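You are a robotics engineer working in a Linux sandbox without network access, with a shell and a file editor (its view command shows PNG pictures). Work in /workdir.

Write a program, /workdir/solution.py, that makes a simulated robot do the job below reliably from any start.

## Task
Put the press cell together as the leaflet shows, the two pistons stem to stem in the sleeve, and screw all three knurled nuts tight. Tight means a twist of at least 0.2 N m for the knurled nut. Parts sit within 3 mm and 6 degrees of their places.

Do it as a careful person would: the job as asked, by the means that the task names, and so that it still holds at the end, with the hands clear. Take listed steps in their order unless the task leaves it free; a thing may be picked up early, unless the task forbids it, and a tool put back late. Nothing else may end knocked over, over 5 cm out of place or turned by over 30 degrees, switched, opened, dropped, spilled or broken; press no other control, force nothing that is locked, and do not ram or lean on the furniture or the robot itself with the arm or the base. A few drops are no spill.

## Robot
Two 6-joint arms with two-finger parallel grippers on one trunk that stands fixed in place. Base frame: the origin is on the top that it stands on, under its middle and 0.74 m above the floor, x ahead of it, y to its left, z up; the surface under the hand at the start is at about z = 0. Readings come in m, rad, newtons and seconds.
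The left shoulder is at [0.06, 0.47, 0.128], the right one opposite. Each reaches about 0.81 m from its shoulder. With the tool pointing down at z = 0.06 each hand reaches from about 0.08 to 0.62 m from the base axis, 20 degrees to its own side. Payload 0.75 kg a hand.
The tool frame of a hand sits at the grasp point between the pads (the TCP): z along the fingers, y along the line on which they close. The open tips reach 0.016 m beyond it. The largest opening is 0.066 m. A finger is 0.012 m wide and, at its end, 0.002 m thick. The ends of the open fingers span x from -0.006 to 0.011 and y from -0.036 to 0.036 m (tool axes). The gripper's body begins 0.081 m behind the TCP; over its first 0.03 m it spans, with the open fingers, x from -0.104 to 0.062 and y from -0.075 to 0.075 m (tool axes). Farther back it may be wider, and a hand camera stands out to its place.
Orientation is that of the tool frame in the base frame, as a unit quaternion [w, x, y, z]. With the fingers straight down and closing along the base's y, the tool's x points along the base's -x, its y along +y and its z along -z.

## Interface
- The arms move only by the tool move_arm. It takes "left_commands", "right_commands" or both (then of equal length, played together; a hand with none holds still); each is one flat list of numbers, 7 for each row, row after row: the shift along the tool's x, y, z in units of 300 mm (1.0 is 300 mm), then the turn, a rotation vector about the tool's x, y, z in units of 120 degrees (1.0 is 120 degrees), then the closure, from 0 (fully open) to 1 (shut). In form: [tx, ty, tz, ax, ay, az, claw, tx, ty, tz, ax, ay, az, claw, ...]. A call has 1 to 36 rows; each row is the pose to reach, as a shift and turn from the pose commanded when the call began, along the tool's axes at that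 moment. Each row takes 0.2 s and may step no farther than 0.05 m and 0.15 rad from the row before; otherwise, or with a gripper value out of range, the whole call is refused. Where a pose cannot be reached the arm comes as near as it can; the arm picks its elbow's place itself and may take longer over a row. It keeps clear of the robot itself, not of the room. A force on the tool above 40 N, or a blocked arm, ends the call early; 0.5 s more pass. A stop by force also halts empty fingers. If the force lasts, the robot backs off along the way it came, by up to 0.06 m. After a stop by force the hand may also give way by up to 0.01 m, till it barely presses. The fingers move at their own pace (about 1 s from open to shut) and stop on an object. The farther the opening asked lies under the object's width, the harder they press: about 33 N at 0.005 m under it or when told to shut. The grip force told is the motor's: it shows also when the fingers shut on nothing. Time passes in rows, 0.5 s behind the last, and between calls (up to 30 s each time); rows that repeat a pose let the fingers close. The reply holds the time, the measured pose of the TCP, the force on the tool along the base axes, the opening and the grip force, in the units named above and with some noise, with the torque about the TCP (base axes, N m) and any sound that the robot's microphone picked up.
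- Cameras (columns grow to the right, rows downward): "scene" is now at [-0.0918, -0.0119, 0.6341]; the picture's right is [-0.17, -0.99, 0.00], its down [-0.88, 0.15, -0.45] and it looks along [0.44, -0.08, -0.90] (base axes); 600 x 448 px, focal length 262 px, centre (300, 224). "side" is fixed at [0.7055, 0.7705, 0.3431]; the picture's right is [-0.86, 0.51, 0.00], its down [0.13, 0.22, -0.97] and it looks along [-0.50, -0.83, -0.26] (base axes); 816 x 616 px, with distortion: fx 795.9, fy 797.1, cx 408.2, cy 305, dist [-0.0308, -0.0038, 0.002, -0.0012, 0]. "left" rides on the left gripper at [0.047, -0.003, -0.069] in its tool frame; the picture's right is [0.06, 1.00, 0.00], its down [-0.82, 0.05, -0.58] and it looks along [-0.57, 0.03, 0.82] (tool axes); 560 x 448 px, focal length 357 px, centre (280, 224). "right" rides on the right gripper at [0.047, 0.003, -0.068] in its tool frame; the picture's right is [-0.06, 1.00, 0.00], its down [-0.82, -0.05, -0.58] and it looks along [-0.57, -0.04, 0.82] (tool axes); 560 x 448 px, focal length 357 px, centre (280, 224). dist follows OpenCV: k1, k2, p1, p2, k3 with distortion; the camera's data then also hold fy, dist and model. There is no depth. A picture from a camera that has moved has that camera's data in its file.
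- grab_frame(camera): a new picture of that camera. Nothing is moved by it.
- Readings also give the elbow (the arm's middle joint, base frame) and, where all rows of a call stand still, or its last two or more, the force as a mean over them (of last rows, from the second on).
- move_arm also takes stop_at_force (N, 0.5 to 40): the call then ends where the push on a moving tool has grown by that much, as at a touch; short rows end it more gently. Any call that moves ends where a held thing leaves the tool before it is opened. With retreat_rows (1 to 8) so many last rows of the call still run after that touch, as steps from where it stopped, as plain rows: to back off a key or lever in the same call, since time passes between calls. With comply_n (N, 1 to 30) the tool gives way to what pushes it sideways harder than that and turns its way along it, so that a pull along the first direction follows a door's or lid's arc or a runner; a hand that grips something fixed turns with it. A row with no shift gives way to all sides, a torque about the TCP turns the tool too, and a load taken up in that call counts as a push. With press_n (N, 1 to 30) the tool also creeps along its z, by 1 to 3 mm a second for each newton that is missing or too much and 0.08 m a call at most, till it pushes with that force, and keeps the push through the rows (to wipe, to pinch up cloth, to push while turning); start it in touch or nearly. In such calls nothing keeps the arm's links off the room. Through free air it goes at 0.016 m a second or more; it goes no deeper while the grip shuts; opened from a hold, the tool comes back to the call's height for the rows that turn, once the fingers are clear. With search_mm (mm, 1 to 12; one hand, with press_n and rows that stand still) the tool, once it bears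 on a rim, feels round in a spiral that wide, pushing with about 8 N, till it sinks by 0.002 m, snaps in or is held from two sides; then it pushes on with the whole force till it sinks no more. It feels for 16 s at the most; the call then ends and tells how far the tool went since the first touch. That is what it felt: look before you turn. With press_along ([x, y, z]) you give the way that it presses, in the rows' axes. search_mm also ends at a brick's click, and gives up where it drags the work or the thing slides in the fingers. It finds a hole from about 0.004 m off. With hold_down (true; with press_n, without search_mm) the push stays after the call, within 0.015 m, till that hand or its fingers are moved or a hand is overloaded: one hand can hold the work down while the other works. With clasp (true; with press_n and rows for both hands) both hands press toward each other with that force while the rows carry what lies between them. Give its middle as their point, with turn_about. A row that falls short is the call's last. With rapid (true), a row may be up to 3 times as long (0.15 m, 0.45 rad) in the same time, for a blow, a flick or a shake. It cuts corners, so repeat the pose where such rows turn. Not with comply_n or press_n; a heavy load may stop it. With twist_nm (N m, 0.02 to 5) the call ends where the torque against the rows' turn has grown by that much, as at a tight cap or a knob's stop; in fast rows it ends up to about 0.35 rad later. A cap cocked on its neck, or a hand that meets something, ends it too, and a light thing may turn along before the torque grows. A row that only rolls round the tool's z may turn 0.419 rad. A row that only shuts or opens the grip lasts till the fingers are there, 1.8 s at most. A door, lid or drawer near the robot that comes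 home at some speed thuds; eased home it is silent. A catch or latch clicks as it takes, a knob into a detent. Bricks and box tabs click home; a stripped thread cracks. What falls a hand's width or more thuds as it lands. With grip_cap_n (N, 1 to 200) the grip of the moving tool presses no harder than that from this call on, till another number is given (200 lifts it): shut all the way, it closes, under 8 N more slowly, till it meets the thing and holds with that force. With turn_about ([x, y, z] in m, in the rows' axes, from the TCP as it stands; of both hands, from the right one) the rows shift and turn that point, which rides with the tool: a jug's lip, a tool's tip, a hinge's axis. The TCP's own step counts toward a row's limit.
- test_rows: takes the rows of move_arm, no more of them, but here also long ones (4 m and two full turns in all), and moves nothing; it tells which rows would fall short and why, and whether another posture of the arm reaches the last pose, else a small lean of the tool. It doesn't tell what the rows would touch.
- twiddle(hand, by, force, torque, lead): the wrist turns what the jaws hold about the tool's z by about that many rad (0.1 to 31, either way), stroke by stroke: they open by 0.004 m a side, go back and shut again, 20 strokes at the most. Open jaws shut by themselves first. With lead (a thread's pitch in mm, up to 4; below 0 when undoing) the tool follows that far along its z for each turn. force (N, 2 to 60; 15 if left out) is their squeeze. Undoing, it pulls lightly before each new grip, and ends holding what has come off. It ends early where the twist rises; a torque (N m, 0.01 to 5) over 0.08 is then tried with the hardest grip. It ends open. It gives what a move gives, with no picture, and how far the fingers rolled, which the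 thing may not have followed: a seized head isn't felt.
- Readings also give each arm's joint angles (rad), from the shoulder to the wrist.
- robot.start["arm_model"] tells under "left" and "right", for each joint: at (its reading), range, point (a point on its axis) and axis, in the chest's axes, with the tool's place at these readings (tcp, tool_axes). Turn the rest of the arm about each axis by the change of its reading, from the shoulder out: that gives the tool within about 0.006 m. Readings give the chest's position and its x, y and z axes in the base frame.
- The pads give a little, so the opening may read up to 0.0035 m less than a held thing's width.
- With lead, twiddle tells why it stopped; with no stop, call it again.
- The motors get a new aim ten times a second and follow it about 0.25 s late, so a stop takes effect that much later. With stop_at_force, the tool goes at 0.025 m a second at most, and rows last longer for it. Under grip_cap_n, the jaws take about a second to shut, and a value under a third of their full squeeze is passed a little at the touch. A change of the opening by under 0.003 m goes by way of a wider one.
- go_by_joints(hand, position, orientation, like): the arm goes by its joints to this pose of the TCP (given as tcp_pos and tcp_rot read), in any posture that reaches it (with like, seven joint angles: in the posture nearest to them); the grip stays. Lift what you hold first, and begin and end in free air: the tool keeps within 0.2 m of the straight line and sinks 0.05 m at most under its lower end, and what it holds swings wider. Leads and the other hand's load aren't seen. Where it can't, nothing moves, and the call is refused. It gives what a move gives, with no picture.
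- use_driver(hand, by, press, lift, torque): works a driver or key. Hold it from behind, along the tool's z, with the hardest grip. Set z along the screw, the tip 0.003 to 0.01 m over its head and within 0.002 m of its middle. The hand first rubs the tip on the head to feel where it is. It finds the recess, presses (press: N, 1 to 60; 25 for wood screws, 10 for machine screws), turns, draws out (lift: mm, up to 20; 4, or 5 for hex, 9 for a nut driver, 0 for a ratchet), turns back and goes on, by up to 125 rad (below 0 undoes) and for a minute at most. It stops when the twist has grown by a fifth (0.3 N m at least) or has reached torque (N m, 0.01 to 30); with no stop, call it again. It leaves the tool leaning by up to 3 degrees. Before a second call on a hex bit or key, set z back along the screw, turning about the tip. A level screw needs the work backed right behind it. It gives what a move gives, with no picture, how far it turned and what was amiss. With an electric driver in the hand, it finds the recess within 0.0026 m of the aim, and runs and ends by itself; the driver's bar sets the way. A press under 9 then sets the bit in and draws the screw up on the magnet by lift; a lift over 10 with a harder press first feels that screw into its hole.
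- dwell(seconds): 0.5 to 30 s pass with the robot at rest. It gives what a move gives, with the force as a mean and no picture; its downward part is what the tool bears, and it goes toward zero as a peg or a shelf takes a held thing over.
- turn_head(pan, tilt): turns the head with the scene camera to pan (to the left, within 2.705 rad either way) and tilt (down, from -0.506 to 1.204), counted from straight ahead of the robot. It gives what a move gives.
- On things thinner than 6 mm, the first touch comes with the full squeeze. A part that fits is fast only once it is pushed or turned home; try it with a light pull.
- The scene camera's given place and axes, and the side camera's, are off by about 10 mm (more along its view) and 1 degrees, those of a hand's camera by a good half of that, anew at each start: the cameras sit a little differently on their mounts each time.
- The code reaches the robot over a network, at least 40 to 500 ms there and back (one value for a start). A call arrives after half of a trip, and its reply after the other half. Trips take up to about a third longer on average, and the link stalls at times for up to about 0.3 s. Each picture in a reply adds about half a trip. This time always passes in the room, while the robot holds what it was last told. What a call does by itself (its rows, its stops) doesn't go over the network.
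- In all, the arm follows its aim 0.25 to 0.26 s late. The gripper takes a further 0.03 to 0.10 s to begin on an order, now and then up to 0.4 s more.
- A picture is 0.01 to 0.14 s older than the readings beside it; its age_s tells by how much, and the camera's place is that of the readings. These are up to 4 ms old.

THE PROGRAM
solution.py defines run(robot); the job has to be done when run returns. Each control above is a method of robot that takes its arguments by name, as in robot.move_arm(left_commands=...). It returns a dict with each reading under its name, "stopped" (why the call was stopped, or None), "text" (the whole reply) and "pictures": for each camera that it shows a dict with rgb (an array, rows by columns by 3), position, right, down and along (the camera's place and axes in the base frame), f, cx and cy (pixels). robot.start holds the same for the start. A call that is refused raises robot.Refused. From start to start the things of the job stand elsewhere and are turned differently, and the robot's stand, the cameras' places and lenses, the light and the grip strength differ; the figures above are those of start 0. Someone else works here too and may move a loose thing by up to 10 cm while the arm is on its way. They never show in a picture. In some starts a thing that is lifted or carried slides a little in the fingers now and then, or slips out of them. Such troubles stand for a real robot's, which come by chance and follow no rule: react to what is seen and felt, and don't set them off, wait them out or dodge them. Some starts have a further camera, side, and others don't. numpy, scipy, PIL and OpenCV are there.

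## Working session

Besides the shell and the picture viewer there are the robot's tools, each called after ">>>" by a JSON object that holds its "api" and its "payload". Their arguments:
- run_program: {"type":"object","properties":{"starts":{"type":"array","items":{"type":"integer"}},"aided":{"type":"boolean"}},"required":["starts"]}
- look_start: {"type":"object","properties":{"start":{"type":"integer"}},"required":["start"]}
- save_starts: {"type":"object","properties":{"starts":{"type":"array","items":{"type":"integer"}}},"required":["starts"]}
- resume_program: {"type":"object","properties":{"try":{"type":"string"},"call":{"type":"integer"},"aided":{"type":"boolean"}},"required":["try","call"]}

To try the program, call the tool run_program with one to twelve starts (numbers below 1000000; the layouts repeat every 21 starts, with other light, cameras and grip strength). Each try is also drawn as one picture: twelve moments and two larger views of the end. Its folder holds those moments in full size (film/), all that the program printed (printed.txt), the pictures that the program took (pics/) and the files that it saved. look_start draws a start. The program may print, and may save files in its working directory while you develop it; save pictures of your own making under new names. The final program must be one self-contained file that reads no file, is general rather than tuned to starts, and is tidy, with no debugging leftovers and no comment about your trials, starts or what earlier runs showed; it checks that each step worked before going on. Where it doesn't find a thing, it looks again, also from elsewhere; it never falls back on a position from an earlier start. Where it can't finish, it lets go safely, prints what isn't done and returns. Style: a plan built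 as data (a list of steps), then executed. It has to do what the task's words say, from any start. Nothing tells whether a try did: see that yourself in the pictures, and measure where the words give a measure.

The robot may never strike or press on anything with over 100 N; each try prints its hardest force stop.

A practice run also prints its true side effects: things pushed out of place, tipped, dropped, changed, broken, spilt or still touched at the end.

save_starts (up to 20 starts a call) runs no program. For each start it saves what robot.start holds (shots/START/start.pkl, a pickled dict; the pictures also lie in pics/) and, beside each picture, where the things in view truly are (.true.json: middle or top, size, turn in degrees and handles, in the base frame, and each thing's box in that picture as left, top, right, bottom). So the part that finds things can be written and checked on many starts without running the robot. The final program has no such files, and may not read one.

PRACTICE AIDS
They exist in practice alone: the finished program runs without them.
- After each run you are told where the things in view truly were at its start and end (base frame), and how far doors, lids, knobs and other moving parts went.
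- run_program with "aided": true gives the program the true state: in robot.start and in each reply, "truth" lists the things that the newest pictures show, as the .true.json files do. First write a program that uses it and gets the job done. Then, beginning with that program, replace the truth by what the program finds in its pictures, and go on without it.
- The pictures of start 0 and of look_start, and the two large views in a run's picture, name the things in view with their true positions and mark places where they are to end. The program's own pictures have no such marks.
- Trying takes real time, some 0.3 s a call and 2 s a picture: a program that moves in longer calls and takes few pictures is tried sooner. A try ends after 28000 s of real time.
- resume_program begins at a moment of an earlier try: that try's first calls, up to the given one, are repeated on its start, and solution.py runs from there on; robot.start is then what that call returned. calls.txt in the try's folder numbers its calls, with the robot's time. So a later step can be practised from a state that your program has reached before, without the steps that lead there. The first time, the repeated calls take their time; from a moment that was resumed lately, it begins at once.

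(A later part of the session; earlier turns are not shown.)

View /workdir/v/a.png

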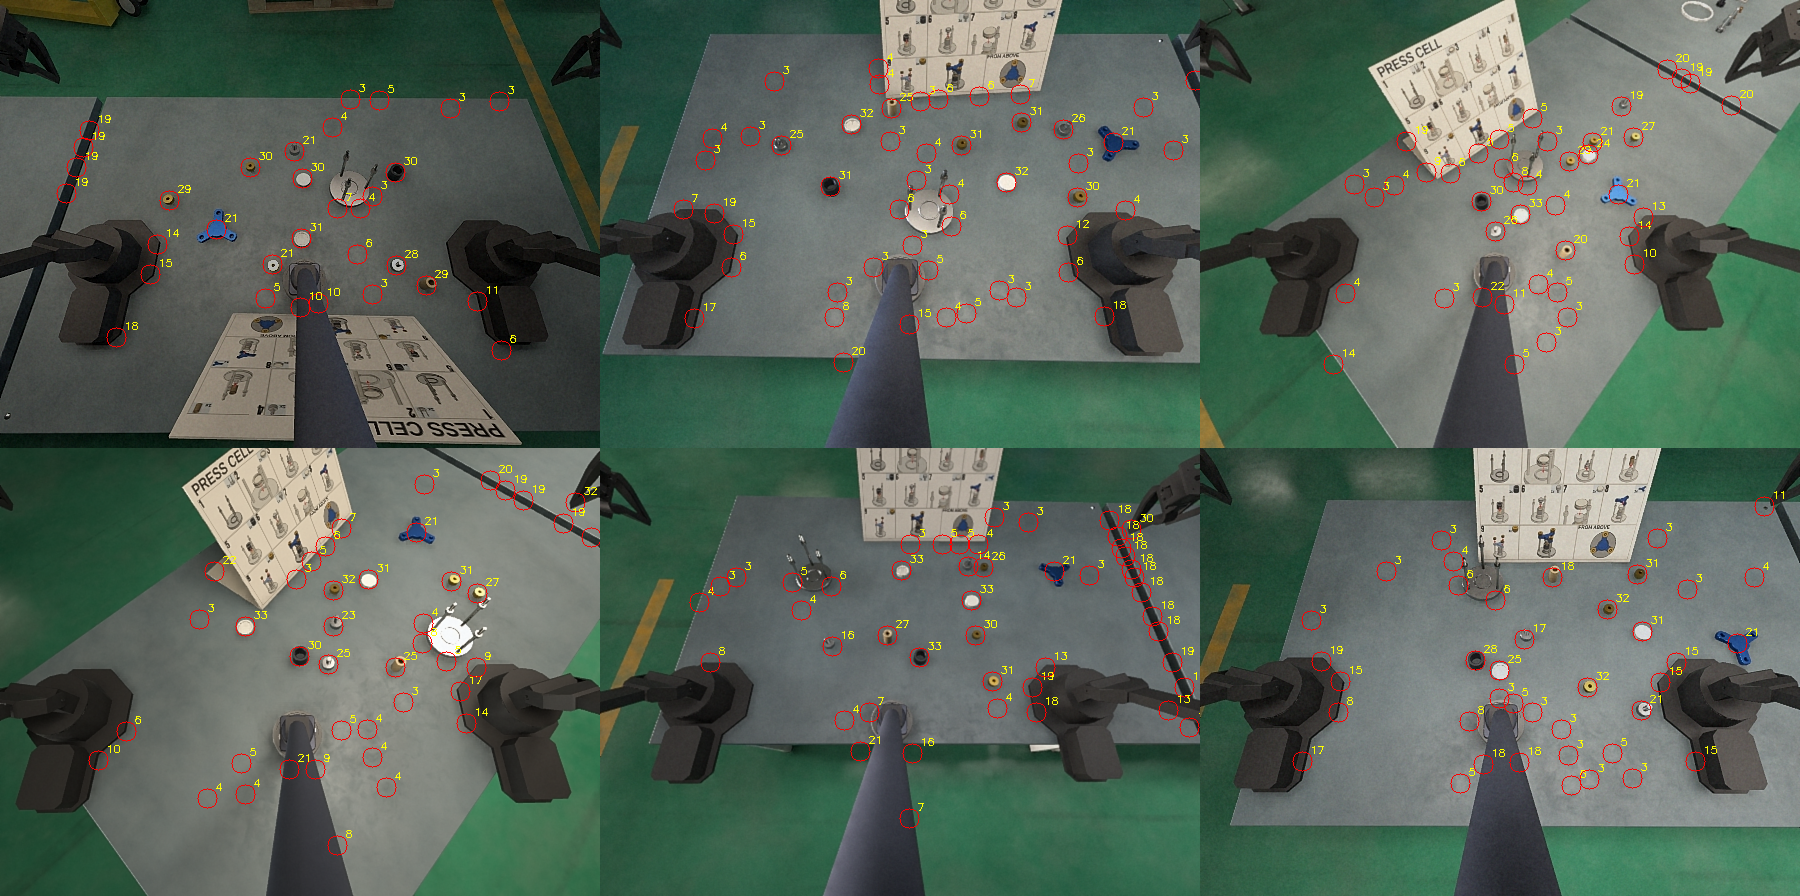

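```bash
cd /workdir && wc -l src/*.py dev/tail.py && cat src/00_head.py src/10_kin.py src/20_shapes.py src/21_parts.py
```

```text
   94 src/00_head.py
  122 src/10_kin.py
  127 src/20_shapes.py
   74 src/21_parts.py
  129 src/30_room.py
  157 src/40_vision.py
  106 src/45_finding.py
   64 src/50_calib.py
  147 src/60_arm.py
   75 src/65_grips.py
  162 src/70_bench.py
   38 src/75_routes.py
  212 src/80_handling.py
  110 src/85_screw.py
   22 src/90_plan.py
   56 dev/tail.py
 1695 total
"""Assemble the press cell as the leaflet shows and screw its three nuts tight."""
import functools
import itertools
import operator
from collections import namedtuple

import cv2
import numpy as np
from scipy.optimize import least_squares
from scipy.spatial.transform import Rotation

MM = 0.001
DEG = np.pi / 180
UP = np.array([0.0, 0.0, 1.0])
norm = np.linalg.norm


class Trouble(Exception):
    """A step did not work; the message tells what was seen or felt."""


# ---------------------------------------------------------------- poses

def turn(axis, angle):
    """Rotation matrices about axis 0, 1 or 2, for one angle or an array of them."""
    c, s = np.cos(angle), np.sin(angle)
    i, j = (axis + 1) % 3, (axis + 2) % 3
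    R = np.zeros(np.shape(angle) + (3, 3))
    R[..., axis, axis] = 1
    R[..., i, i], R[..., i, j], R[..., j, i], R[..., j, j] = c, -s, s, c
    return R


def pose(R=np.eye(3), p=(0.0, 0.0, 0.0)):
    T = np.zeros(np.broadcast_shapes(np.shape(R)[:-2], np.shape(p)[:-1]) + (4, 4))
    T[..., :3, :3], T[..., :3, 3], T[..., 3, 3] = R, p, 1
    return T


def inv(T):
    R = np.swapaxes(T[..., :3, :3], -1, -2)
    return pose(R, -(R @ T[..., :3, 3:])[..., 0])


def shifted(T, by):
    return pose(p=by) @ T


def apply(T, points):
    return points @ np.swapaxes(T[..., :3, :3], -1, -2) + T[..., None, :3, 3]


def point(T, p):
    return T[..., :3, :3] @ np.asarray(p, float) + T[..., :3, 3]


def rotvec(R):
    return Rotation.from_matrix(R).as_rotvec()


def rotmat(v):
    return Rotation.from_rotvec(v).as_matrix()


def to_six(T):
    return np.concatenate([T[..., :3, 3], rotvec(T[..., :3, :3])], -1)


def from_six(x):
    return pose(rotmat(x[..., 3:]), x[..., :3])


def rigid(T):
    """A pose freed of rounding errors."""
    return from_six(to_six(T))


def wrap(angle, period=2 * np.pi):
    return (angle + period / 2) % period - period / 2


def heading(v):
    return np.arctan2(v[1], v[0])


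def flat(angle):
    return np.array([np.cos(angle), np.sin(angle), 0.0])


def swing(a, b):
    """The smallest rotation that takes direction a to direction b."""
    axis = np.cross(a, b)
    return rotmat(axis / (norm(axis) + 1e-12) * np.arctan2(norm(axis), np.dot(a, b)))


# ---------------------------------------------------------------- the robot's build

SIDE = {'left': 1.0, 'right': -1.0}
UPPER_ARM, ELBOW_BEND, FOREARM, HAND = 0.30585, 0.19595, 0.3, 0.1997
LOW = np.array([-3.054, -1.815, 0.035, -3.054, -1.832, -3.054])
HIGH = np.array([3.054, 1.221, 3.106, 3.054, 2.199, 3.054])
WRIST_TO_TOOL = turn(1, np.pi / 2)
OPEN = 0.066
TIP = np.array([3.0, 0.0, 16.5]) * MM       # middle of the finger ends, tool frame


class Build:
    """An arm's geometry: the pose of its shoulder, and the true angles where its joints read zero."""

    def __init__(self, side, root=None, zeros=np.zeros(6)):
        self.sign, self.zeros = -SIDE[side], zeros
        self.root = pose(p=[0.06, 0.47 * SIDE[side], 0.128]) if root is None else root

    def chain(self, q):
        """Points on the six joint axes, the axes and the tool pose, for joint readings q (..., 6)."""
        q, s = np.moveaxis(q + self.zeros, -1, 0), self.sign
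        waist = self.root[:3, :3] @ turn(2, s * q[0])
        fore = waist @ turn(1, q[1] + q[2] - np.pi / 2)
        rolled = fore @ turn(0, s * q[3])
        R = rolled @ turn(1, q[4]) @ turn(0, s * q[5]) @ WRIST_TO_TOOL
        elbow = self.root[:3, 3] + (waist @ turn(1, q[1] + ELBOW_BEND))[..., 2] * UPPER_ARM
        wrist = elbow + fore[..., 0] * FOREARM
        shoulder = np.broadcast_to(self.root[:3, 3], elbow.shape)
        points = np.stack([shoulder, shoulder, elbow, wrist, wrist, wrist], -2)
        axes = np.stack([s * waist[..., 2], waist[..., 1], waist[..., 1],
                         s * fore[..., 0], rolled[..., 1], s * R[..., 2]], -2)
        return points, axes, pose(R, wrist + R[..., 2] * HAND)

    def tool(self, q):
        return self.chain(q)[2]

    def joints(self, T, branch):
        """Joint readings for tool poses T with the wrist bent down (branch 1) or up (-1); nan if too far."""
        T, s = inv(self.root) @ T, self.sign
        w = T[..., :3, 3] - T[..., :3, 2] * HAND
        out, far = np.hypot(w[..., 0], w[..., 1]), norm(w, axis=-1)
        with np.errstate(invalid='ignore'):
            at_root = np.arccos((UPPER_ARM**2 + far**2 - FOREARM**2) / (2 * UPPER_ARM * far))
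            at_elbow = np.arccos((UPPER_ARM**2 + FOREARM**2 - far**2) / (2 * UPPER_ARM * FOREARM))
        waist = np.arctan2(w[..., 1], w[..., 0])
        lift = np.arctan2(out, w[..., 2]) - at_root - ELBOW_BEND
        bend = np.pi - at_elbow + ELBOW_BEND
        M = turn(1, np.pi / 2 - lift - bend) @ turn(2, -waist) @ T[..., :3, :3] @ WRIST_TO_TOOL.T
        return np.stack([s * waist, lift, bend,
                         s * np.arctan2(branch * M[..., 1, 0], -branch * M[..., 2, 0]),
                         branch * np.arccos(np.clip(M[..., 0, 0], -1, 1)),
                         s * np.arctan2(branch * M[..., 0, 1], branch * M[..., 0, 2])], -1) - self.zeros

    def joints_near(self, T, q):
        """The joint readings for T that lie nearest to q."""
        steps = wrap(np.array([self.joints(T, branch) for branch in (1, -1)]) - q)
        step = steps[np.argmin(norm(steps, axis=1))]
        bend = q[4] + step[4] + self.zeros[4]
        if abs(bend) < 0.03:                # straight wrist: only the sum of the two rolls counts
            step[3:] = 0, step[4] + bend * (np.cos(step[3]) - 1), wrap(step[3] + step[5])
        return q + step

    def weight_torques(self, q):
        """The torques (N m) that the arm's own weight puts on its joints."""
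        points, axes, T = self.chain(q)
        root, elbow, wrist = points[..., 0, :], points[..., 2, :], points[..., 3, :]
        masses = [(0.8, root + 0.7 * (elbow - root), 2), (0.85, elbow + 0.62 * (wrist - elbow), 3),
                  (0.25, point(T, [0, 0, -0.13]), 5), (0.6, point(T, [-0.025, 0, -0.09]), 6)]
        return sum((np.cross(at[..., None, :] - points, -9.81 * kg * UP) * axes).sum(-1)
                   * (np.arange(6) < joints) for kg, at, joints in masses)


def joint_room(q):
    return np.nan_to_num(np.minimum(q - LOW, HIGH - q).min(-1), nan=-1.0)


def comfortable(q, room=0.1):
    """Whether postures are clear of the joints' ends, of a straight elbow and of a straight wrist."""
    return (joint_room(q) > room) & (q[..., 2] > 0.4) & (np.abs(q[..., 4]) > 0.14 + room)


def skin(sections, gap=6.0):
    """Points on a body given by rectangular sections (x0, x1, y0, y1, mm behind the finger ends)."""
    def span(a, b, length):
        return np.linspace(a, b, int(np.ceil(length / gap)) + 1)

    sections, points = np.array(sections, float), []
    for a, b in zip(sections, sections[1:]):
        for x0, x1, y0, y1, back in span(a, b, np.abs(b - a).max()):
            points += [(x, y, -back) for x in span(x0, x1, x1 - x0) for y in span(y0, y1, y1 - y0)
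                       if x in (x0, x1) or y in (y0, y1) or back == sections[0, 4]]
    return np.unique(points, axis=0) * MM + TIP * UP


FINGER = skin([(-2, 8, 0, 2, 0), (-20, 20, 5, 24.5, 50), (-27, 27, 7, 26, 66), (-20, 20, 8, 26.5, 90)], 5.0)
PALM = np.vstack([
    skin([(-17, 19, -75, 75, 91), (-17, 19, -75, 75, 115)], 7.0),                       # rail
    skin([(-32, 32, -60, 60, 108), (-32, 32, -60, 60, 115)], 8.0),                      # back plate
    skin([(-39, -24, -15, 15, 103), (-39, -24, -15, 15, 120)]),                         # motor
    skin([(-104, -39, -24, 24, 113), (-116, -39, -24, 24, 140), (-80, -39, -24, 24, 156)], 8.0),
    skin([(17, 40, -3, 3, 99), (17, 40, -3, 3, 105)]),                                  # camera stalk
    skin([(52, 56, -9, 9, 90), (39, 62, -9, 9, 100), (48, 52, -9, 9, 111)])])           # camera
HAND_BALLS = np.array([                                                                 # x, y, z, radius
    (0, -60, -87, 27), (0, 60, -87, 27), (0, -25, -87, 36), (0, 25, -87, 36), (50, 0, -84, 16),
    (-88, 0, -117, 36), (-45, 0, -110, 30), (-8, 0, -125, 36), (-8, 0, -160, 42)]) * MM
FINGER_BALLS = np.array([(3, 3, 8, 11), (2, 8, -10, 17), (0, 14, -32, 25), (0, 17, -55, 31)]) * MM


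def both_fingers(finger, width):
    one = finger + np.eye(finger.shape[1])[1] * width / 2
    return np.vstack([one, one * (1 - 2 * np.eye(finger.shape[1])[1])])


@functools.lru_cache
def hand_patches(width):
    """The hand's outline in small patches of points, with the centre and radius of each patch."""
    points = np.vstack([PALM, both_fingers(FINGER, width)])
    cell = np.unique(points // (22 * MM), axis=0, return_inverse=True)[1].ravel()
    patches = np.array([np.resize(points[cell == k], (np.bincount(cell).max(), 3)) for k in range(cell.max() + 1)])
    centres = (patches.min(1) + patches.max(1)) / 2
    return patches, centres, norm(patches - centres[:, None], axis=2).max(1)

# ---------------------------------------------------------------- the parts' shapes

class Shape:
    """Turned bodies with upright axes, given in mm.

    A turned body is (x, y, profile); the profile lists (radius, z) with the solid on its left.
    """

    def __init__(self, bodies):
        self.walls = np.array([(x, y, *a, *b) for x, y, profile in bodies
                               for a, b in zip(profile, profile[1:])], float) * MM
        self.height = self.walls[:, [3, 5]].max()
        rims = np.unique(np.vstack([self.walls[:, :4], self.walls[:, [0, 1, 4, 5]]]), axis=0)
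        self.rims = rims[rims[:, 2] > 0]
        self.cloud = self.creases(4 * MM)[0]
        self.radius = norm(self.cloud[:, :2], axis=1).max()

    def creases(self, gap):
        """Points on all sharp edges, and the edges' directions there."""
        lines = []
        for x, y, r, z in self.rims:
            a = np.linspace(0, 2 * np.pi, max(8, int(2 * np.pi * r / gap)), endpoint=False)
            lines.append((np.c_[x + r * np.cos(a), y + r * np.sin(a), z + 0 * a], np.c_[-np.sin(a), np.cos(a), 0 * a]))
        return joined(lines)

    def edges(self, eye, gap):
        """The edges that show from the eye: the contour, and more sparsely the creases within it."""
        lines = [self.creases(gap)]
        for x, y, r, foot, r_top, top in self.walls:
            far = np.hypot(eye[0] - x, eye[1] - y)
            if r == r_top and top > foot and far > 1.1 * r:
                for a in heading(eye[:2] - (x, y)) + np.arccos(r / far) * np.array([-1, 1]):
                    lines.append(polyline(np.array([(x, y, foot), (x, y, top)]) + r * flat(a), gap))
        points, along = joined(lines)
        shown = ~self.hides(points, eye)
        spare = shown & (np.arange(len(points)) % 3 > 0) & (along[:, 2] == 0)
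        shown[spare] = ~self.hides(points[spare] + (points[spare] - eye) * 0.5 * MM / norm(eye), eye)
        return points[shown], along[shown]

    def hides(self, points, eye):
        """Whether a turned body stands between each point and the eye."""
        x, y, r0, z0, r1, z1 = self.walls.T
        length = np.hypot(r1 - r0, z1 - z0)
        a, b = (z1 - z0) / length, (r0 - r1) / length
        ray = (eye - points) / norm(eye - points, axis=1, keepdims=True)
        ox, oy, oz, (vx, vy, vz) = points[:, :1] - x, points[:, 1:2] - y, points[:, 2:] - z0, ray.T[..., None]
        c0, c1 = a * r0 - b * oz, -b * vz
        square = a * a * (vx * vx + vy * vy) - c1 * c1 + 1e-15
        half = a * a * (ox * vx + oy * vy) - c0 * c1
        root = np.sqrt(np.maximum(half * half - square * (a * a * (ox * ox + oy * oy) - c0 * c0), 0))
        t = np.stack([-half - root, root - half]) / square
        dr, dz = np.hypot(ox + t * vx, oy + t * vy) - r0, oz + t * vz
        run = a * dz - b * dr
        return ((t > 0.3 * MM) & (t < norm(eye - points, axis=1, keepdims=True))
                & (np.abs(a * dr + b * dz) < 1e-6) & (run > 0) & (run < length)).any((0, 2))


class Plate(Shape):
    """A flat plate with an outline that is wholly in sight from its middle, and round holes; in mm."""

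    def __init__(self, outline, thickness, holes, bore):
        self.corners = np.array([(*corner, 0) for corner in outline + outline[:1]]) * MM
        super().__init__([(x, y, [(bore, thickness), (0, 0)]) for x, y in holes])

    def creases(self, gap):
        return joined([super().creases(gap)] + [polyline(self.corners + z * UP, gap) for z in (0, self.height)])

    def edges(self, eye, gap):
        points, along = self.creases(gap)
        shown = (points[:, 2] > self.height / 2) | ((np.cross(along, UP) * (eye - points)).sum(1) > 0)
        return points[shown], along[shown]

    def hides(self, points, eye):
        edge = polyline(self.corners, 2 * MM)[0]
        share = (np.array([[0], [self.height]]) - points[:, 2]) / (eye[2] - points[:, 2] + 1e-9)
        x, y, _ = np.moveaxis(points + share[..., None] * (eye - points), -1, 0)
        extent = np.interp(np.arctan2(y, x), heading(edge.T), norm(edge, axis=1), period=2 * np.pi)
        return ((share > 0) & (share < 1) & (np.hypot(x, y) < extent)).any(0)


def joined(lines):
    return tuple(np.vstack(column) for column in zip(*lines))


def polyline(corners, gap):
    """Evenly spread points on a chain of straight lines, and the lines' directions there."""
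    lines = []
    for a, b in zip(corners, corners[1:]):
        count = max(1, int(norm(b - a) / gap))
        lines.append((a + (np.arange(count)[:, None] + 0.5) / count * (b - a),
                      np.tile((b - a) / norm(b - a), (count, 1))))
    return joined(lines)


class Lines:
    """A thing known by some straight edges that always show."""

    def __init__(self, *chains):
        self.chains = [np.array(corners, float) for corners in chains]

    def edges(self, eye, gap):
        return joined([polyline(corners, gap) for corners in self.chains])


class Group:
    """Shapes that stand together, each at its pose."""

    def __init__(self, members):
        self.members = members

    def edges(self, eye, gap):
        lines = []
        for shape, at in self.members:
            points, along = shape.edges(point(inv(at), eye), gap * norm(eye - at[:3, 3]) / norm(eye))
            points, along = apply(at, points), along @ at[:3, :3].T
            shown = in_sight(points, eye, [member for member in self.members if member[1] is not at])
            lines.append((points[shown], along[shown]))
        return joined(lines)


def in_sight(points, eye, solids):
    """Which points are hidden from the eye by none of the solids, each a shape and its pose."""
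    shown = np.ones(len(points), bool)
    for solid, at in solids:
        shown[shown] = ~solid.hides(apply(inv(at), points[shown]), point(inv(at), eye))
    return shown


def turned(*profile):
    return Shape([(0, 0, profile)])


def tube(bore, r, top):
    return turned((bore + 1.25, 0), (r - 0.5, 0), (r, 0.6), (r, top - 0.6), (r - 0.5, top), (bore + 1.25, top),
                  (bore, top - 1.4), (bore, 1.4), (bore + 1.25, 0))


POSTS = np.array([44 * flat((90 + 120 * k) * DEG)[:2] for k in range(3)])       # mm
POST = [(3.85, 14), (3.85, 94.3), (7.55, 94.3), (7.55, 102.3), (3.85, 102.3), (3.85, 123.4), (3.1, 124.3),
        (0, 124.3)]
PLATE_THIRD = [(50, -10.6), (54.6, -6), (54.6, 6), (50, 10.6)] + [
    21 * flat(a * DEG)[:2] for a in np.linspace(30.3, 89.7, 6)]
BASE = Shape([(0, 0, [(0, 3), (54.9, 3), (54.9, 13), (54, 14), (0, 14)])] + [(x, y, POST) for x, y in POSTS])
SHAPES = {
    'cup': turned((0, 0), (19.1, 0), (20, 0.9), (20, 11.35), (19.5, 12), (16.35, 12), (15.3, 10.85),
                  (15.3, 8.3), (0, 8.3)),
    'piston': turned((0, 0), (14.1, 0), (15, 1), (15, 13), (14.1, 14), (6, 14), (6, 35), (5.1, 36), (0, 36)),
    'sleeve': tube(6.2, 12, 40),
    'jacket': tube(12.3, 19, 30),
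    'nut': turned((0, 0), (8, 0), (8, 6), (12.5, 6), (12.5, 18), (4.5, 18), (0, 7)),
    'plate': Plate([turn(2, heading(post))[:2, :2] @ corner for post in POSTS for corner in PLATE_THIRD],
                   12, POSTS, 6),
}
FINGER_EDGES = Lines(*[
    (np.array(edge) * MM + TIP + (0, OPEN / 2, 0)) * (1, side, 1) for side in (-1, 1)
    for edge in ([(5.3, 2.31, -1.5), (12.13, 17.74, -36)], [(-5.46, 0.15, -1.5), (-23.07, 5.05, -50)],
                 [(-3.6, 0, 0), (3.7, 0, 0)])])
# The tilts (degrees) at which a part can rest on the table; a piston can also rest on head and stem.
TILTS = {'cup': (0, 180, 90), 'piston': (0, 180, 90, 112.2), 'sleeve': (0, 90), 'jacket': (0, 90),
         'nut': (0, 180, 90), 'plate': (0,)}


def lowest(kind, at):
    return apply(at, SHAPES[kind].cloud)[:, 2].min()


def resting(kind, spot, tilt, bearing=0.0):
    """The pose of a part that rests on the table with its middle over a spot."""
    T = pose(turn(2, bearing) @ turn(1, tilt * DEG), [*spot[:2], 0]) @ pose(p=-SHAPES[kind].height / 2 * UP)
    return shifted(T, -lowest(kind, T) * UP)


def upside_down(kind):
    return pose(turn(1, np.pi), SHAPES[kind].height * UP)


def symmetries(kind):
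    """Moves that bring a part onto itself."""
    spins = pose(turn(2, np.arange(0, 360, 120 if kind == 'plate' else 6) * DEG))
    return np.vstack([spins, spins @ upside_down(kind)]) if kind in ('sleeve', 'jacket') else spins


def drums_round(shape, at):
    """Upright drums (x, y, radius, foot, top) that contain a shape."""
    if not isinstance(shape, Plate) and abs(at[2, 2]) > 0.995:
        return [(*point(at, (x, y, z0))[:2], r, *sorted(point(at, (x, y, z))[2] for z in (z0 - MM, z1 + MM)))
                for x, y, r, z0, r1, z1 in shape.walls if r == r1 and z1 > z0]
    cloud, middle = apply(at, shape.cloud), point(at, shape.height / 2 * UP)[:2]
    return [(*middle, norm(cloud[:, :2] - middle, axis=1).max(), cloud[:, 2].min(), cloud[:, 2].max())]


class Part:
    def __init__(self, kind, at):
        self.kind, self.pose = kind, at
        self.shape = SHAPES[kind]
        self.seated = False

    @property
    def middle(self):
        return point(self.pose, self.shape.height / 2 * UP)
```

```bash
cd /workdir && cat src/30_room.py src/40_vision.py
```

```text
# ---------------------------------------------------------------- obstacles and ways round them

MAST = np.array([0.0, 0.0, 0.08]), np.array([-0.165, 0.0, 0.67])
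FIXTURES = [(0, 0, 0.052, 0, 0.066), (0, 0, 0.037, 0, 0.102), (-0.15, 0, 0.11, 0.59, 0.76)] + [
    (x, y, r, 0, top) for y in (-0.47, 0.47)                    # upright drums: x, y, radius, foot, top
    for x, r, top in ((0.06, 0.11, 0.008), (0.06, 0.072, 0.085), (0.06, 0.055, 0.18),
                      (-0.03, 0.055, 0.065), (-0.09, 0.06, 0.065))]
LEAFLET_HALF_WIDTH, LEAFLET_DEPTH, LEAFLET_HEIGHT, LEAFLET_SLOPE = 0.21, 0.193, 0.265, 62 * DEG
AMPLE = 12 * MM                                                 # a gap that needs no second thought


def rod_distance(points, a, b):
    share = ((points - a) * (b - a)).sum(-1, keepdims=True) / ((b - a)**2).sum(-1, keepdims=True)
    return norm(points - a - np.clip(share, 0, 1) * (b - a), axis=-1)


def drum_distance(points, drums):
    """Distance from points (..., 3) to drums (..., 5)."""
    out = np.sqrt((points[..., 0] - drums[..., 0])**2 + (points[..., 1] - drums[..., 1])**2) - drums[..., 2]
    over = np.maximum(points[..., 2] - drums[..., 4], drums[..., 3] - points[..., 2])
    return np.sqrt(np.maximum(out, 0)**2 + np.maximum(over, 0)**2) + np.minimum(np.maximum(out, over), 0)


def leaflet_distance(points, leaflet):
    """Distance to the leaflet's stand; its frame is at the middle of the lower edge, y to the back."""
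    x, y, z = np.moveaxis(apply(inv(leaflet), points), -1, 0)
    faces = np.stack([np.abs(x) - LEAFLET_HALF_WIDTH, y - LEAFLET_DEPTH,
                      np.maximum(z * np.cos(LEAFLET_SLOPE) - y * np.sin(LEAFLET_SLOPE),
                                 z - LEAFLET_HEIGHT)])
    return norm(np.maximum(faces, 0), axis=0) + np.minimum(faces.max(0), 0)


class Room:
    """What one arm has to keep clear of."""

    def __init__(self, build, drums, leaflet, other_chain):
        self.build, self.leaflet = build, leaflet
        self.drums = np.array(FIXTURES + drums)
        self.tall_drums = np.array([drum for drum in FIXTURES[:3] + drums if drum[4] > 0.06])
        points, _, T = other_chain
        self.rods = [(*MAST, 0.03), (points[0], points[2], 0.08), (points[2], points[3], 0.07),
                     (points[3], point(T, [0, 0, -0.07]), 0.13)]

    def robot_distance(self, points):
        gaps = [rod_distance(points, a, b) - r for a, b, r in self.rods]
        if self.leaflet is not None:
            gaps.append(leaflet_distance(points, self.leaflet) - 0.008)
        return np.min(gaps, 0)

    def link_gap(self, q):
        """Least gap (m) of the links, and between the hand and its own arm."""
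        points, _, T = self.build.chain(q)
        root, elbow, wrist = (points[..., k, None, :] for k in (0, 2, 3))
        upper, fore = np.linspace(0.45, 1, 5)[:, None], np.linspace(0.14, 1, 7)[:, None]
        centres = np.concatenate([root + upper * (elbow - root), elbow + fore * (wrist - elbow)], -2)
        radii = np.r_[[0.06] * 5, [0.045] * 7]
        behind_mast = np.maximum(centres[..., 0] + 0.15, -self.build.sign * centres[..., 1])
        gaps = [self.robot_distance(centres), centres[..., 2] - 0.02, behind_mast,
                drum_distance(centres[..., None, :], self.tall_drums).min(-1)]
        hand = apply(T, HAND_BALLS[:-2, :3])
        own = np.minimum(rod_distance(hand, root, elbow) - 0.04, rod_distance(hand, elbow, wrist) - 0.03)
        return np.minimum((np.min(gaps, 0) - radii).min(-1), (own - HAND_BALLS[:-2, 3]).min(-1))

    def ball_gap(self, T, balls, floor=0.0):
        """Least gap of balls (x, y, z, radius) that ride with the tool at poses T."""
        centres = apply(T, balls[:, :3])
        gaps = [self.robot_distance(centres), centres[..., 2] - floor,
                drum_distance(centres[..., None, :], self.drums).min(-1)]
        return (np.min(gaps, 0) - balls[:, 3]).min(-1)

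    def hand_gap(self, T, width):
        """The gap of the hand's true outline at each pose T, up to AMPLE; the finger ends get 4 mm more."""
        patches, centres, radii = hand_patches(round(width, 3))
        grace = 4 * MM * (patches[..., 2] > 0)
        drums = self.drums[drum_distance(T[:, None, :3, 3], self.drums).min(0) < 0.17]
        centres, gaps = apply(T, centres), np.minimum(AMPLE, self.ball_gap(T, HAND_BALLS[-2:]))
        i, j, k = np.nonzero(drum_distance(centres[..., None, :], drums) - radii[:, None] < AMPLE)
        np.minimum.at(gaps, i, (drum_distance(apply(T[i], patches[j]), drums[k, None]) + grace[j]).min(1))
        i, j = np.nonzero(np.minimum(self.robot_distance(centres), centres[..., 2]) - radii < AMPLE)
        points = apply(T[i], patches[j])
        np.minimum.at(gaps, i, (np.minimum(self.robot_distance(points), points[..., 2]) + grace[j]).min(1))
        return gaps

    def way(self, start, goal, balls):
        """Joint postures from start to goal whose straight connections are clear, or None."""
        def gap(q):
            return np.minimum(self.link_gap(q), self.ball_gap(self.build.tool(q), balls, floor=0.03))

        def clear(a, b):
            q = np.linspace(a, b, int(np.abs((b - a) * lever).sum() / 0.015) + 2)
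            twists = abs(b[3] - a[3]) > 1.5 * abs(b[4] - a[4]) + 0.3 and np.abs(q[:, 4]).min() < 0.18
            return not twists and (gap(q) >= needed(q)).all()   # a straight wrist loses track of its roll

        def needed(q):                      # near either end, no more room than that end has
            away = norm((q[:, None] - ends) * lever, axis=-1)
            return np.minimum(0.02, (end_gaps - 0.003 + 0.25 * away).min(-1))

        lever = np.array([0.5, 0.5, 0.4, 0.2, 0.2, 0.1])
        ends = np.array([start, goal])
        end_gaps = gap(ends)
        if clear(start, goal):
            return [start, goal]
        rng = np.random.default_rng(0)
        for spread in (0.12, 0.3, 0.7):
            share = np.clip(rng.uniform(-0.3, 1.3, (150, 1)) + rng.normal(0, spread, (150, 6)), 0, 1)
            nodes = start + share * (goal - start) + spread * rng.normal(
                [0, -1, -1, 0, 1, 0], [0.5, 1.5, 1.5, 0.5, 1.5, 0.5], (150, 6))
            nodes = np.vstack([ends, nodes[(gap(nodes) >= needed(nodes)) & comfortable(nodes)]])
            length = norm((nodes[:, None] - nodes) * lever, axis=-1) + 0.03
            cost, before = np.full(length.shape, np.inf), {0: None}
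            cost[0, 1:] = length[0, 1:]
            for _ in range(1200):
                i, j = np.unravel_index(np.argmin(cost + 1.5 * length[1]), cost.shape)
                so_far, cost[i, j] = cost[i, j], np.inf
                if np.isinf(so_far):
                    break
                if not clear(nodes[i], nodes[j]):
                    continue
                before[j] = i
                if j == 1:
                    route = [1]
                    while before[route[0]] is not None:
                        route.insert(0, before[route[0]])
                    return list(nodes[route])
                cost[j] = so_far + length[j]
                cost[:, list(before)] = np.inf
        return None


# ---------------------------------------------------------------- measuring in pictures

LEVEL = np.eye(3)[:2]
# score: the share of the edge points that lie on an edge; weight: the pose's inverse covariance
Fit = namedtuple('Fit', 'pose score weight points', defaults=(0.0, np.zeros((6, 6)), 0))
SCORE = operator.attrgetter('score')


class Picture:
    """A camera picture together with the camera's pose, as well as that is known."""

    def __init__(self, data):
        self.rgb = np.asarray(data['rgb'])
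        self.focal, self.centre = data['f'], np.array([data['cx'], data['cy']]) - 0.5
        self.camera = rigid(pose(np.array([data['right'], data['down'], data['along']]).T, data['position']))
        self.tone = cv2.GaussianBlur(np.sqrt(self.rgb.astype(np.float32) + 10) * 16, (0, 0), 0.7)
        self.grain = max(0.35, float(np.median(np.abs(self.tone[::3, 2:] - self.tone[::3, :-2]))) * 0.6)
        self.covered = np.zeros(self.rgb.shape[:2], np.uint8)
        self.solids = []                        # (shape, pose) of things that may stand in the way

    def pixels(self, points):
        seen = apply(inv(self.camera), points)
        return seen[..., :2] / np.maximum(seen[..., 2:], 1e-3) * self.focal + self.centre

    def ground(self, pixel, height=0.0):
        """Where the ray of a pixel meets a level plane."""
        ray = self.camera[:3, :3] @ np.append((pixel - self.centre) / self.focal, 1)
        return self.camera[:3, 3] + ray * (height - self.camera[2, 3]) / min(ray[2], -1e-3)

    def scale(self, at):
        """Pixels to the metre at a place."""
        return self.focal / max(0.05, point(inv(self.camera), at)[2])

    def cover(self, points, rim=4):
        """Leave out of all measuring what lies within the hull of these points."""
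        points = points[apply(inv(self.camera), points)[:, 2] > 5 * MM]
        if len(points):
            hull = cv2.convexHull(self.pixels(points).round().astype(np.int32))
            cv2.fillConvexPoly(self.covered, hull, 1)
            cv2.polylines(self.covered, [hull], True, 1, 2 * rim)

    def shows(self, pixels):
        height, width = self.covered.shape
        x, y = np.clip(pixels, 0, (width - 1, height - 1)).round().astype(int).T
        return (x > 2) & (y > 2) & (x < width - 3) & (y < height - 3) & (self.covered[y, x] == 0)

    def outline(self, shape, T, spacing=2.5):
        """The edge points of a shape at pose T that show, their pixels and the normals there."""
        eye = self.camera[:3, 3]
        points, along = shape.edges(point(inv(T), eye), spacing / self.scale(T[:3, 3]))
        placed = apply(T, points)
        pixels = self.pixels(placed)
        tangent = self.pixels(apply(T, points + along * 1e-4)) - pixels
        shown = self.shows(pixels) & (norm(tangent, axis=1) > 2e-5 * self.scale(T[:3, 3]))
        shown[shown] = in_sight(placed[shown], eye, self.solids)
        normals = tangent[shown] @ [[0, 1], [-1, 0]] / norm(tangent[shown], axis=1, keepdims=True)
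        return points[shown], pixels[shown], normals

    def steps(self, pixels, normals, reach):
        """Offsets along the normals at which the colour steps, and how clearly (0 to 1)."""
        offsets = np.arange(-reach - 1, reach + 1.1, 0.5)
        profile = 0
        for aside in (-1, 0, 1):
            at = (pixels + aside * normals @ [[0, 1], [-1, 0]])[:, None] + offsets[:, None] * normals[:, None]
            profile = profile + cv2.remap(self.tone, at.astype(np.float32), None, cv2.INTER_CUBIC,
                                          borderMode=cv2.BORDER_REPLICATE) / 3
        slope = np.sqrt(((profile[:, 2:] - profile[:, :-2])**2).mean(2))
        a, b, c = slope[:, :-2], slope[:, 1:-1], slope[:, 2:]
        peak = (b > a) & (b >= c)
        return (offsets[2:-2] + peak * 0.25 * (a - c) / np.minimum(a - 2 * b + c, -1e-6),
                peak * b**3 / (b**3 + (3.5 * self.grain)**3))

    def fit(self, shape, T, spread, frame=None, widths=(2.5, 1.5, 1.0, 0.7), start=None):
        """Lay a shape onto the picture's edges.

        T is where it is expected and spread how far off that may be: three shifts and three turns
        in the given frame, or else in the shape's own. widths are the search widths (px).
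        """
        about = pose() if frame is None else inv(T) @ frame
        expected, T = T @ about, (T if start is None else start) @ about
        prior = np.diag(1 / np.square(spread))
        for width in widths:
            points, pixels, normals = self.outline(shape, T @ inv(about))
            if len(points) < 8:
                return Fit(expected @ inv(about))
            points = apply(inv(about), points)
            offsets, clear = self.steps(pixels, normals, int(2.5 * width + 1.5))
            for _ in range(4):
                misses = offsets - ((self.pixels(apply(T, points)) - pixels) * normals).sum(1)[:, None]
                pulls = clear * np.exp(-0.5 * (misses / width)**2)
                pull, miss = pulls.max(1), misses[np.arange(len(points)), pulls.argmax(1)]
                trust = pull / (pull + 0.3) / max(width, 1.0)**2
                relative = inv(self.camera) @ T
                seen = apply(relative, points)
                change = (np.c_[normals, -(normals * seen[:, :2]).sum(1) / seen[:, 2]]
                          * self.focal / seen[:, 2:]) @ relative[:3, :3]
                J = np.c_[change, np.cross(points, change)]
                weight, off = J.T @ (J * trust[:, None]), to_six(inv(expected) @ T)
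                held = prior * max(1.0, trust.sum() / 30)       # neighbouring points err together
                T = T @ from_six(np.linalg.solve(weight + held, J.T @ (trust * miss) - held @ off))
        score = pull.sum() / (len(pull) + 5) - 0.004 * off @ prior @ off
        return Fit(rigid(T @ inv(about)), score, weight, len(pull))

    def best_fit(self, shape, T, spread, frame=None, starts=()):
        """The best of several fits, also from a little aside in each way that the shape is free to move."""
        about = pose() if frame is None else inv(T) @ frame
        best = max((self.fit(shape, T, spread, frame, start=start) for start in [T, *starts]), key=SCORE)
        for _ in range(4):
            firmness, ways = np.linalg.eigh(best.weight * np.outer(spread, spread) / max(best.points, 1))
            hops = [way * spread * min(1.5, 1.1 / np.sqrt(firm)) * sign
                    for firm, way in zip(firmness, ways.T) for sign in (1, -1) if firm > 0.1]
            before, best = best, max([best] + [
                self.fit(shape, T, spread, frame, (1.0, 0.7), best.pose @ about @ from_six(hop) @ inv(about))
                for hop in hops], key=SCORE)
            if best.score < before.score + 0.01:
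                break
        return best

    def grain_lines(self):
        """The direction of the edge at each pixel, as a doubled angle, faded where there is none."""
        gx, gy = (cv2.Sobel(self.tone, -1, *order) / 8 for order in ((1, 0), (0, 1)))
        field = np.dstack([(gx * gx - gy * gy).mean(2), (2 * gx * gy).mean(2)])
        return field * ((self.covered == 0) / (norm(field, axis=2) + (3 * self.grain)**2))[..., None]

    def search(self, shape, poses, reach, axes=LEVEL, count=3):
        """Try each pose at all shifts within reach (m) along two axes; the poses that match best."""
        step = max(0.6 * MM, reach / 25, 0.8 / self.scale(poses[0][:3, 3]))
        field = cv2.GaussianBlur(self.grain_lines, (0, 0), min(2.5, 0.7 * step * self.scale(poses[0][:3, 3])))
        offsets = np.arange(-int(reach / step), int(reach / step) + 1) * step
        shifts = np.stack(np.meshgrid(offsets, offsets), -1).reshape(-1, 2) @ axes
        moves, found = (shifts @ self.camera[:3, :3]).astype(np.float32).T[..., None], []
        for T in poses:
            points, _, normals = self.outline(shape, T)
            if len(points) < 8:
                continue
            some = slice(None, None, len(points) // 200 + 1)
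            x, y, z = apply(inv(self.camera) @ T, points[some]).astype(np.float32).T[:, None] + moves
            zoom, (a, b) = self.focal / np.maximum(z, 1e-3), normals[some].T
            lines = cv2.remap(field, x * zoom + float(self.centre[0]), y * zoom + float(self.centre[1]),
                              cv2.INTER_LINEAR)
            votes = (lines[..., 0] @ (a * a - b * b) + lines[..., 1] @ (2 * a * b)) / (len(a) + 5)
            peaks = votes >= cv2.dilate(votes.reshape(len(offsets), -1), np.ones((5, 5))).ravel()
            found += [(votes[k], shifts[k], T) for k in np.flatnonzero(peaks)]
        return [shifted(T, by) for _, by, T in sorted(found, key=lambda peak: -peak[0])[:count]]

    def locate(self, shape, poses, reach, spread):
        """The best fit of a thing that stands on the table within reach of one of these poses."""
        starts = self.search(shape, poses, reach) or poses[:1]
        start = max(starts, key=lambda T: self.fit(shape, T, spread, pose(p=T[:3, 3])).score)
        return self.best_fit(shape, start, spread, pose(p=start[:3, 3]))

    def track(self, shape, T, spread, frame=None):
        """The best fit of a thing that is expected at T."""
        starts = self.search(shape, [T], 2 * MM + 2 * max(spread[:3]), self.camera[:3, :2].T)
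        return self.best_fit(shape, T, spread, pose(p=T[:3, 3]) if frame is None else frame, starts)
```

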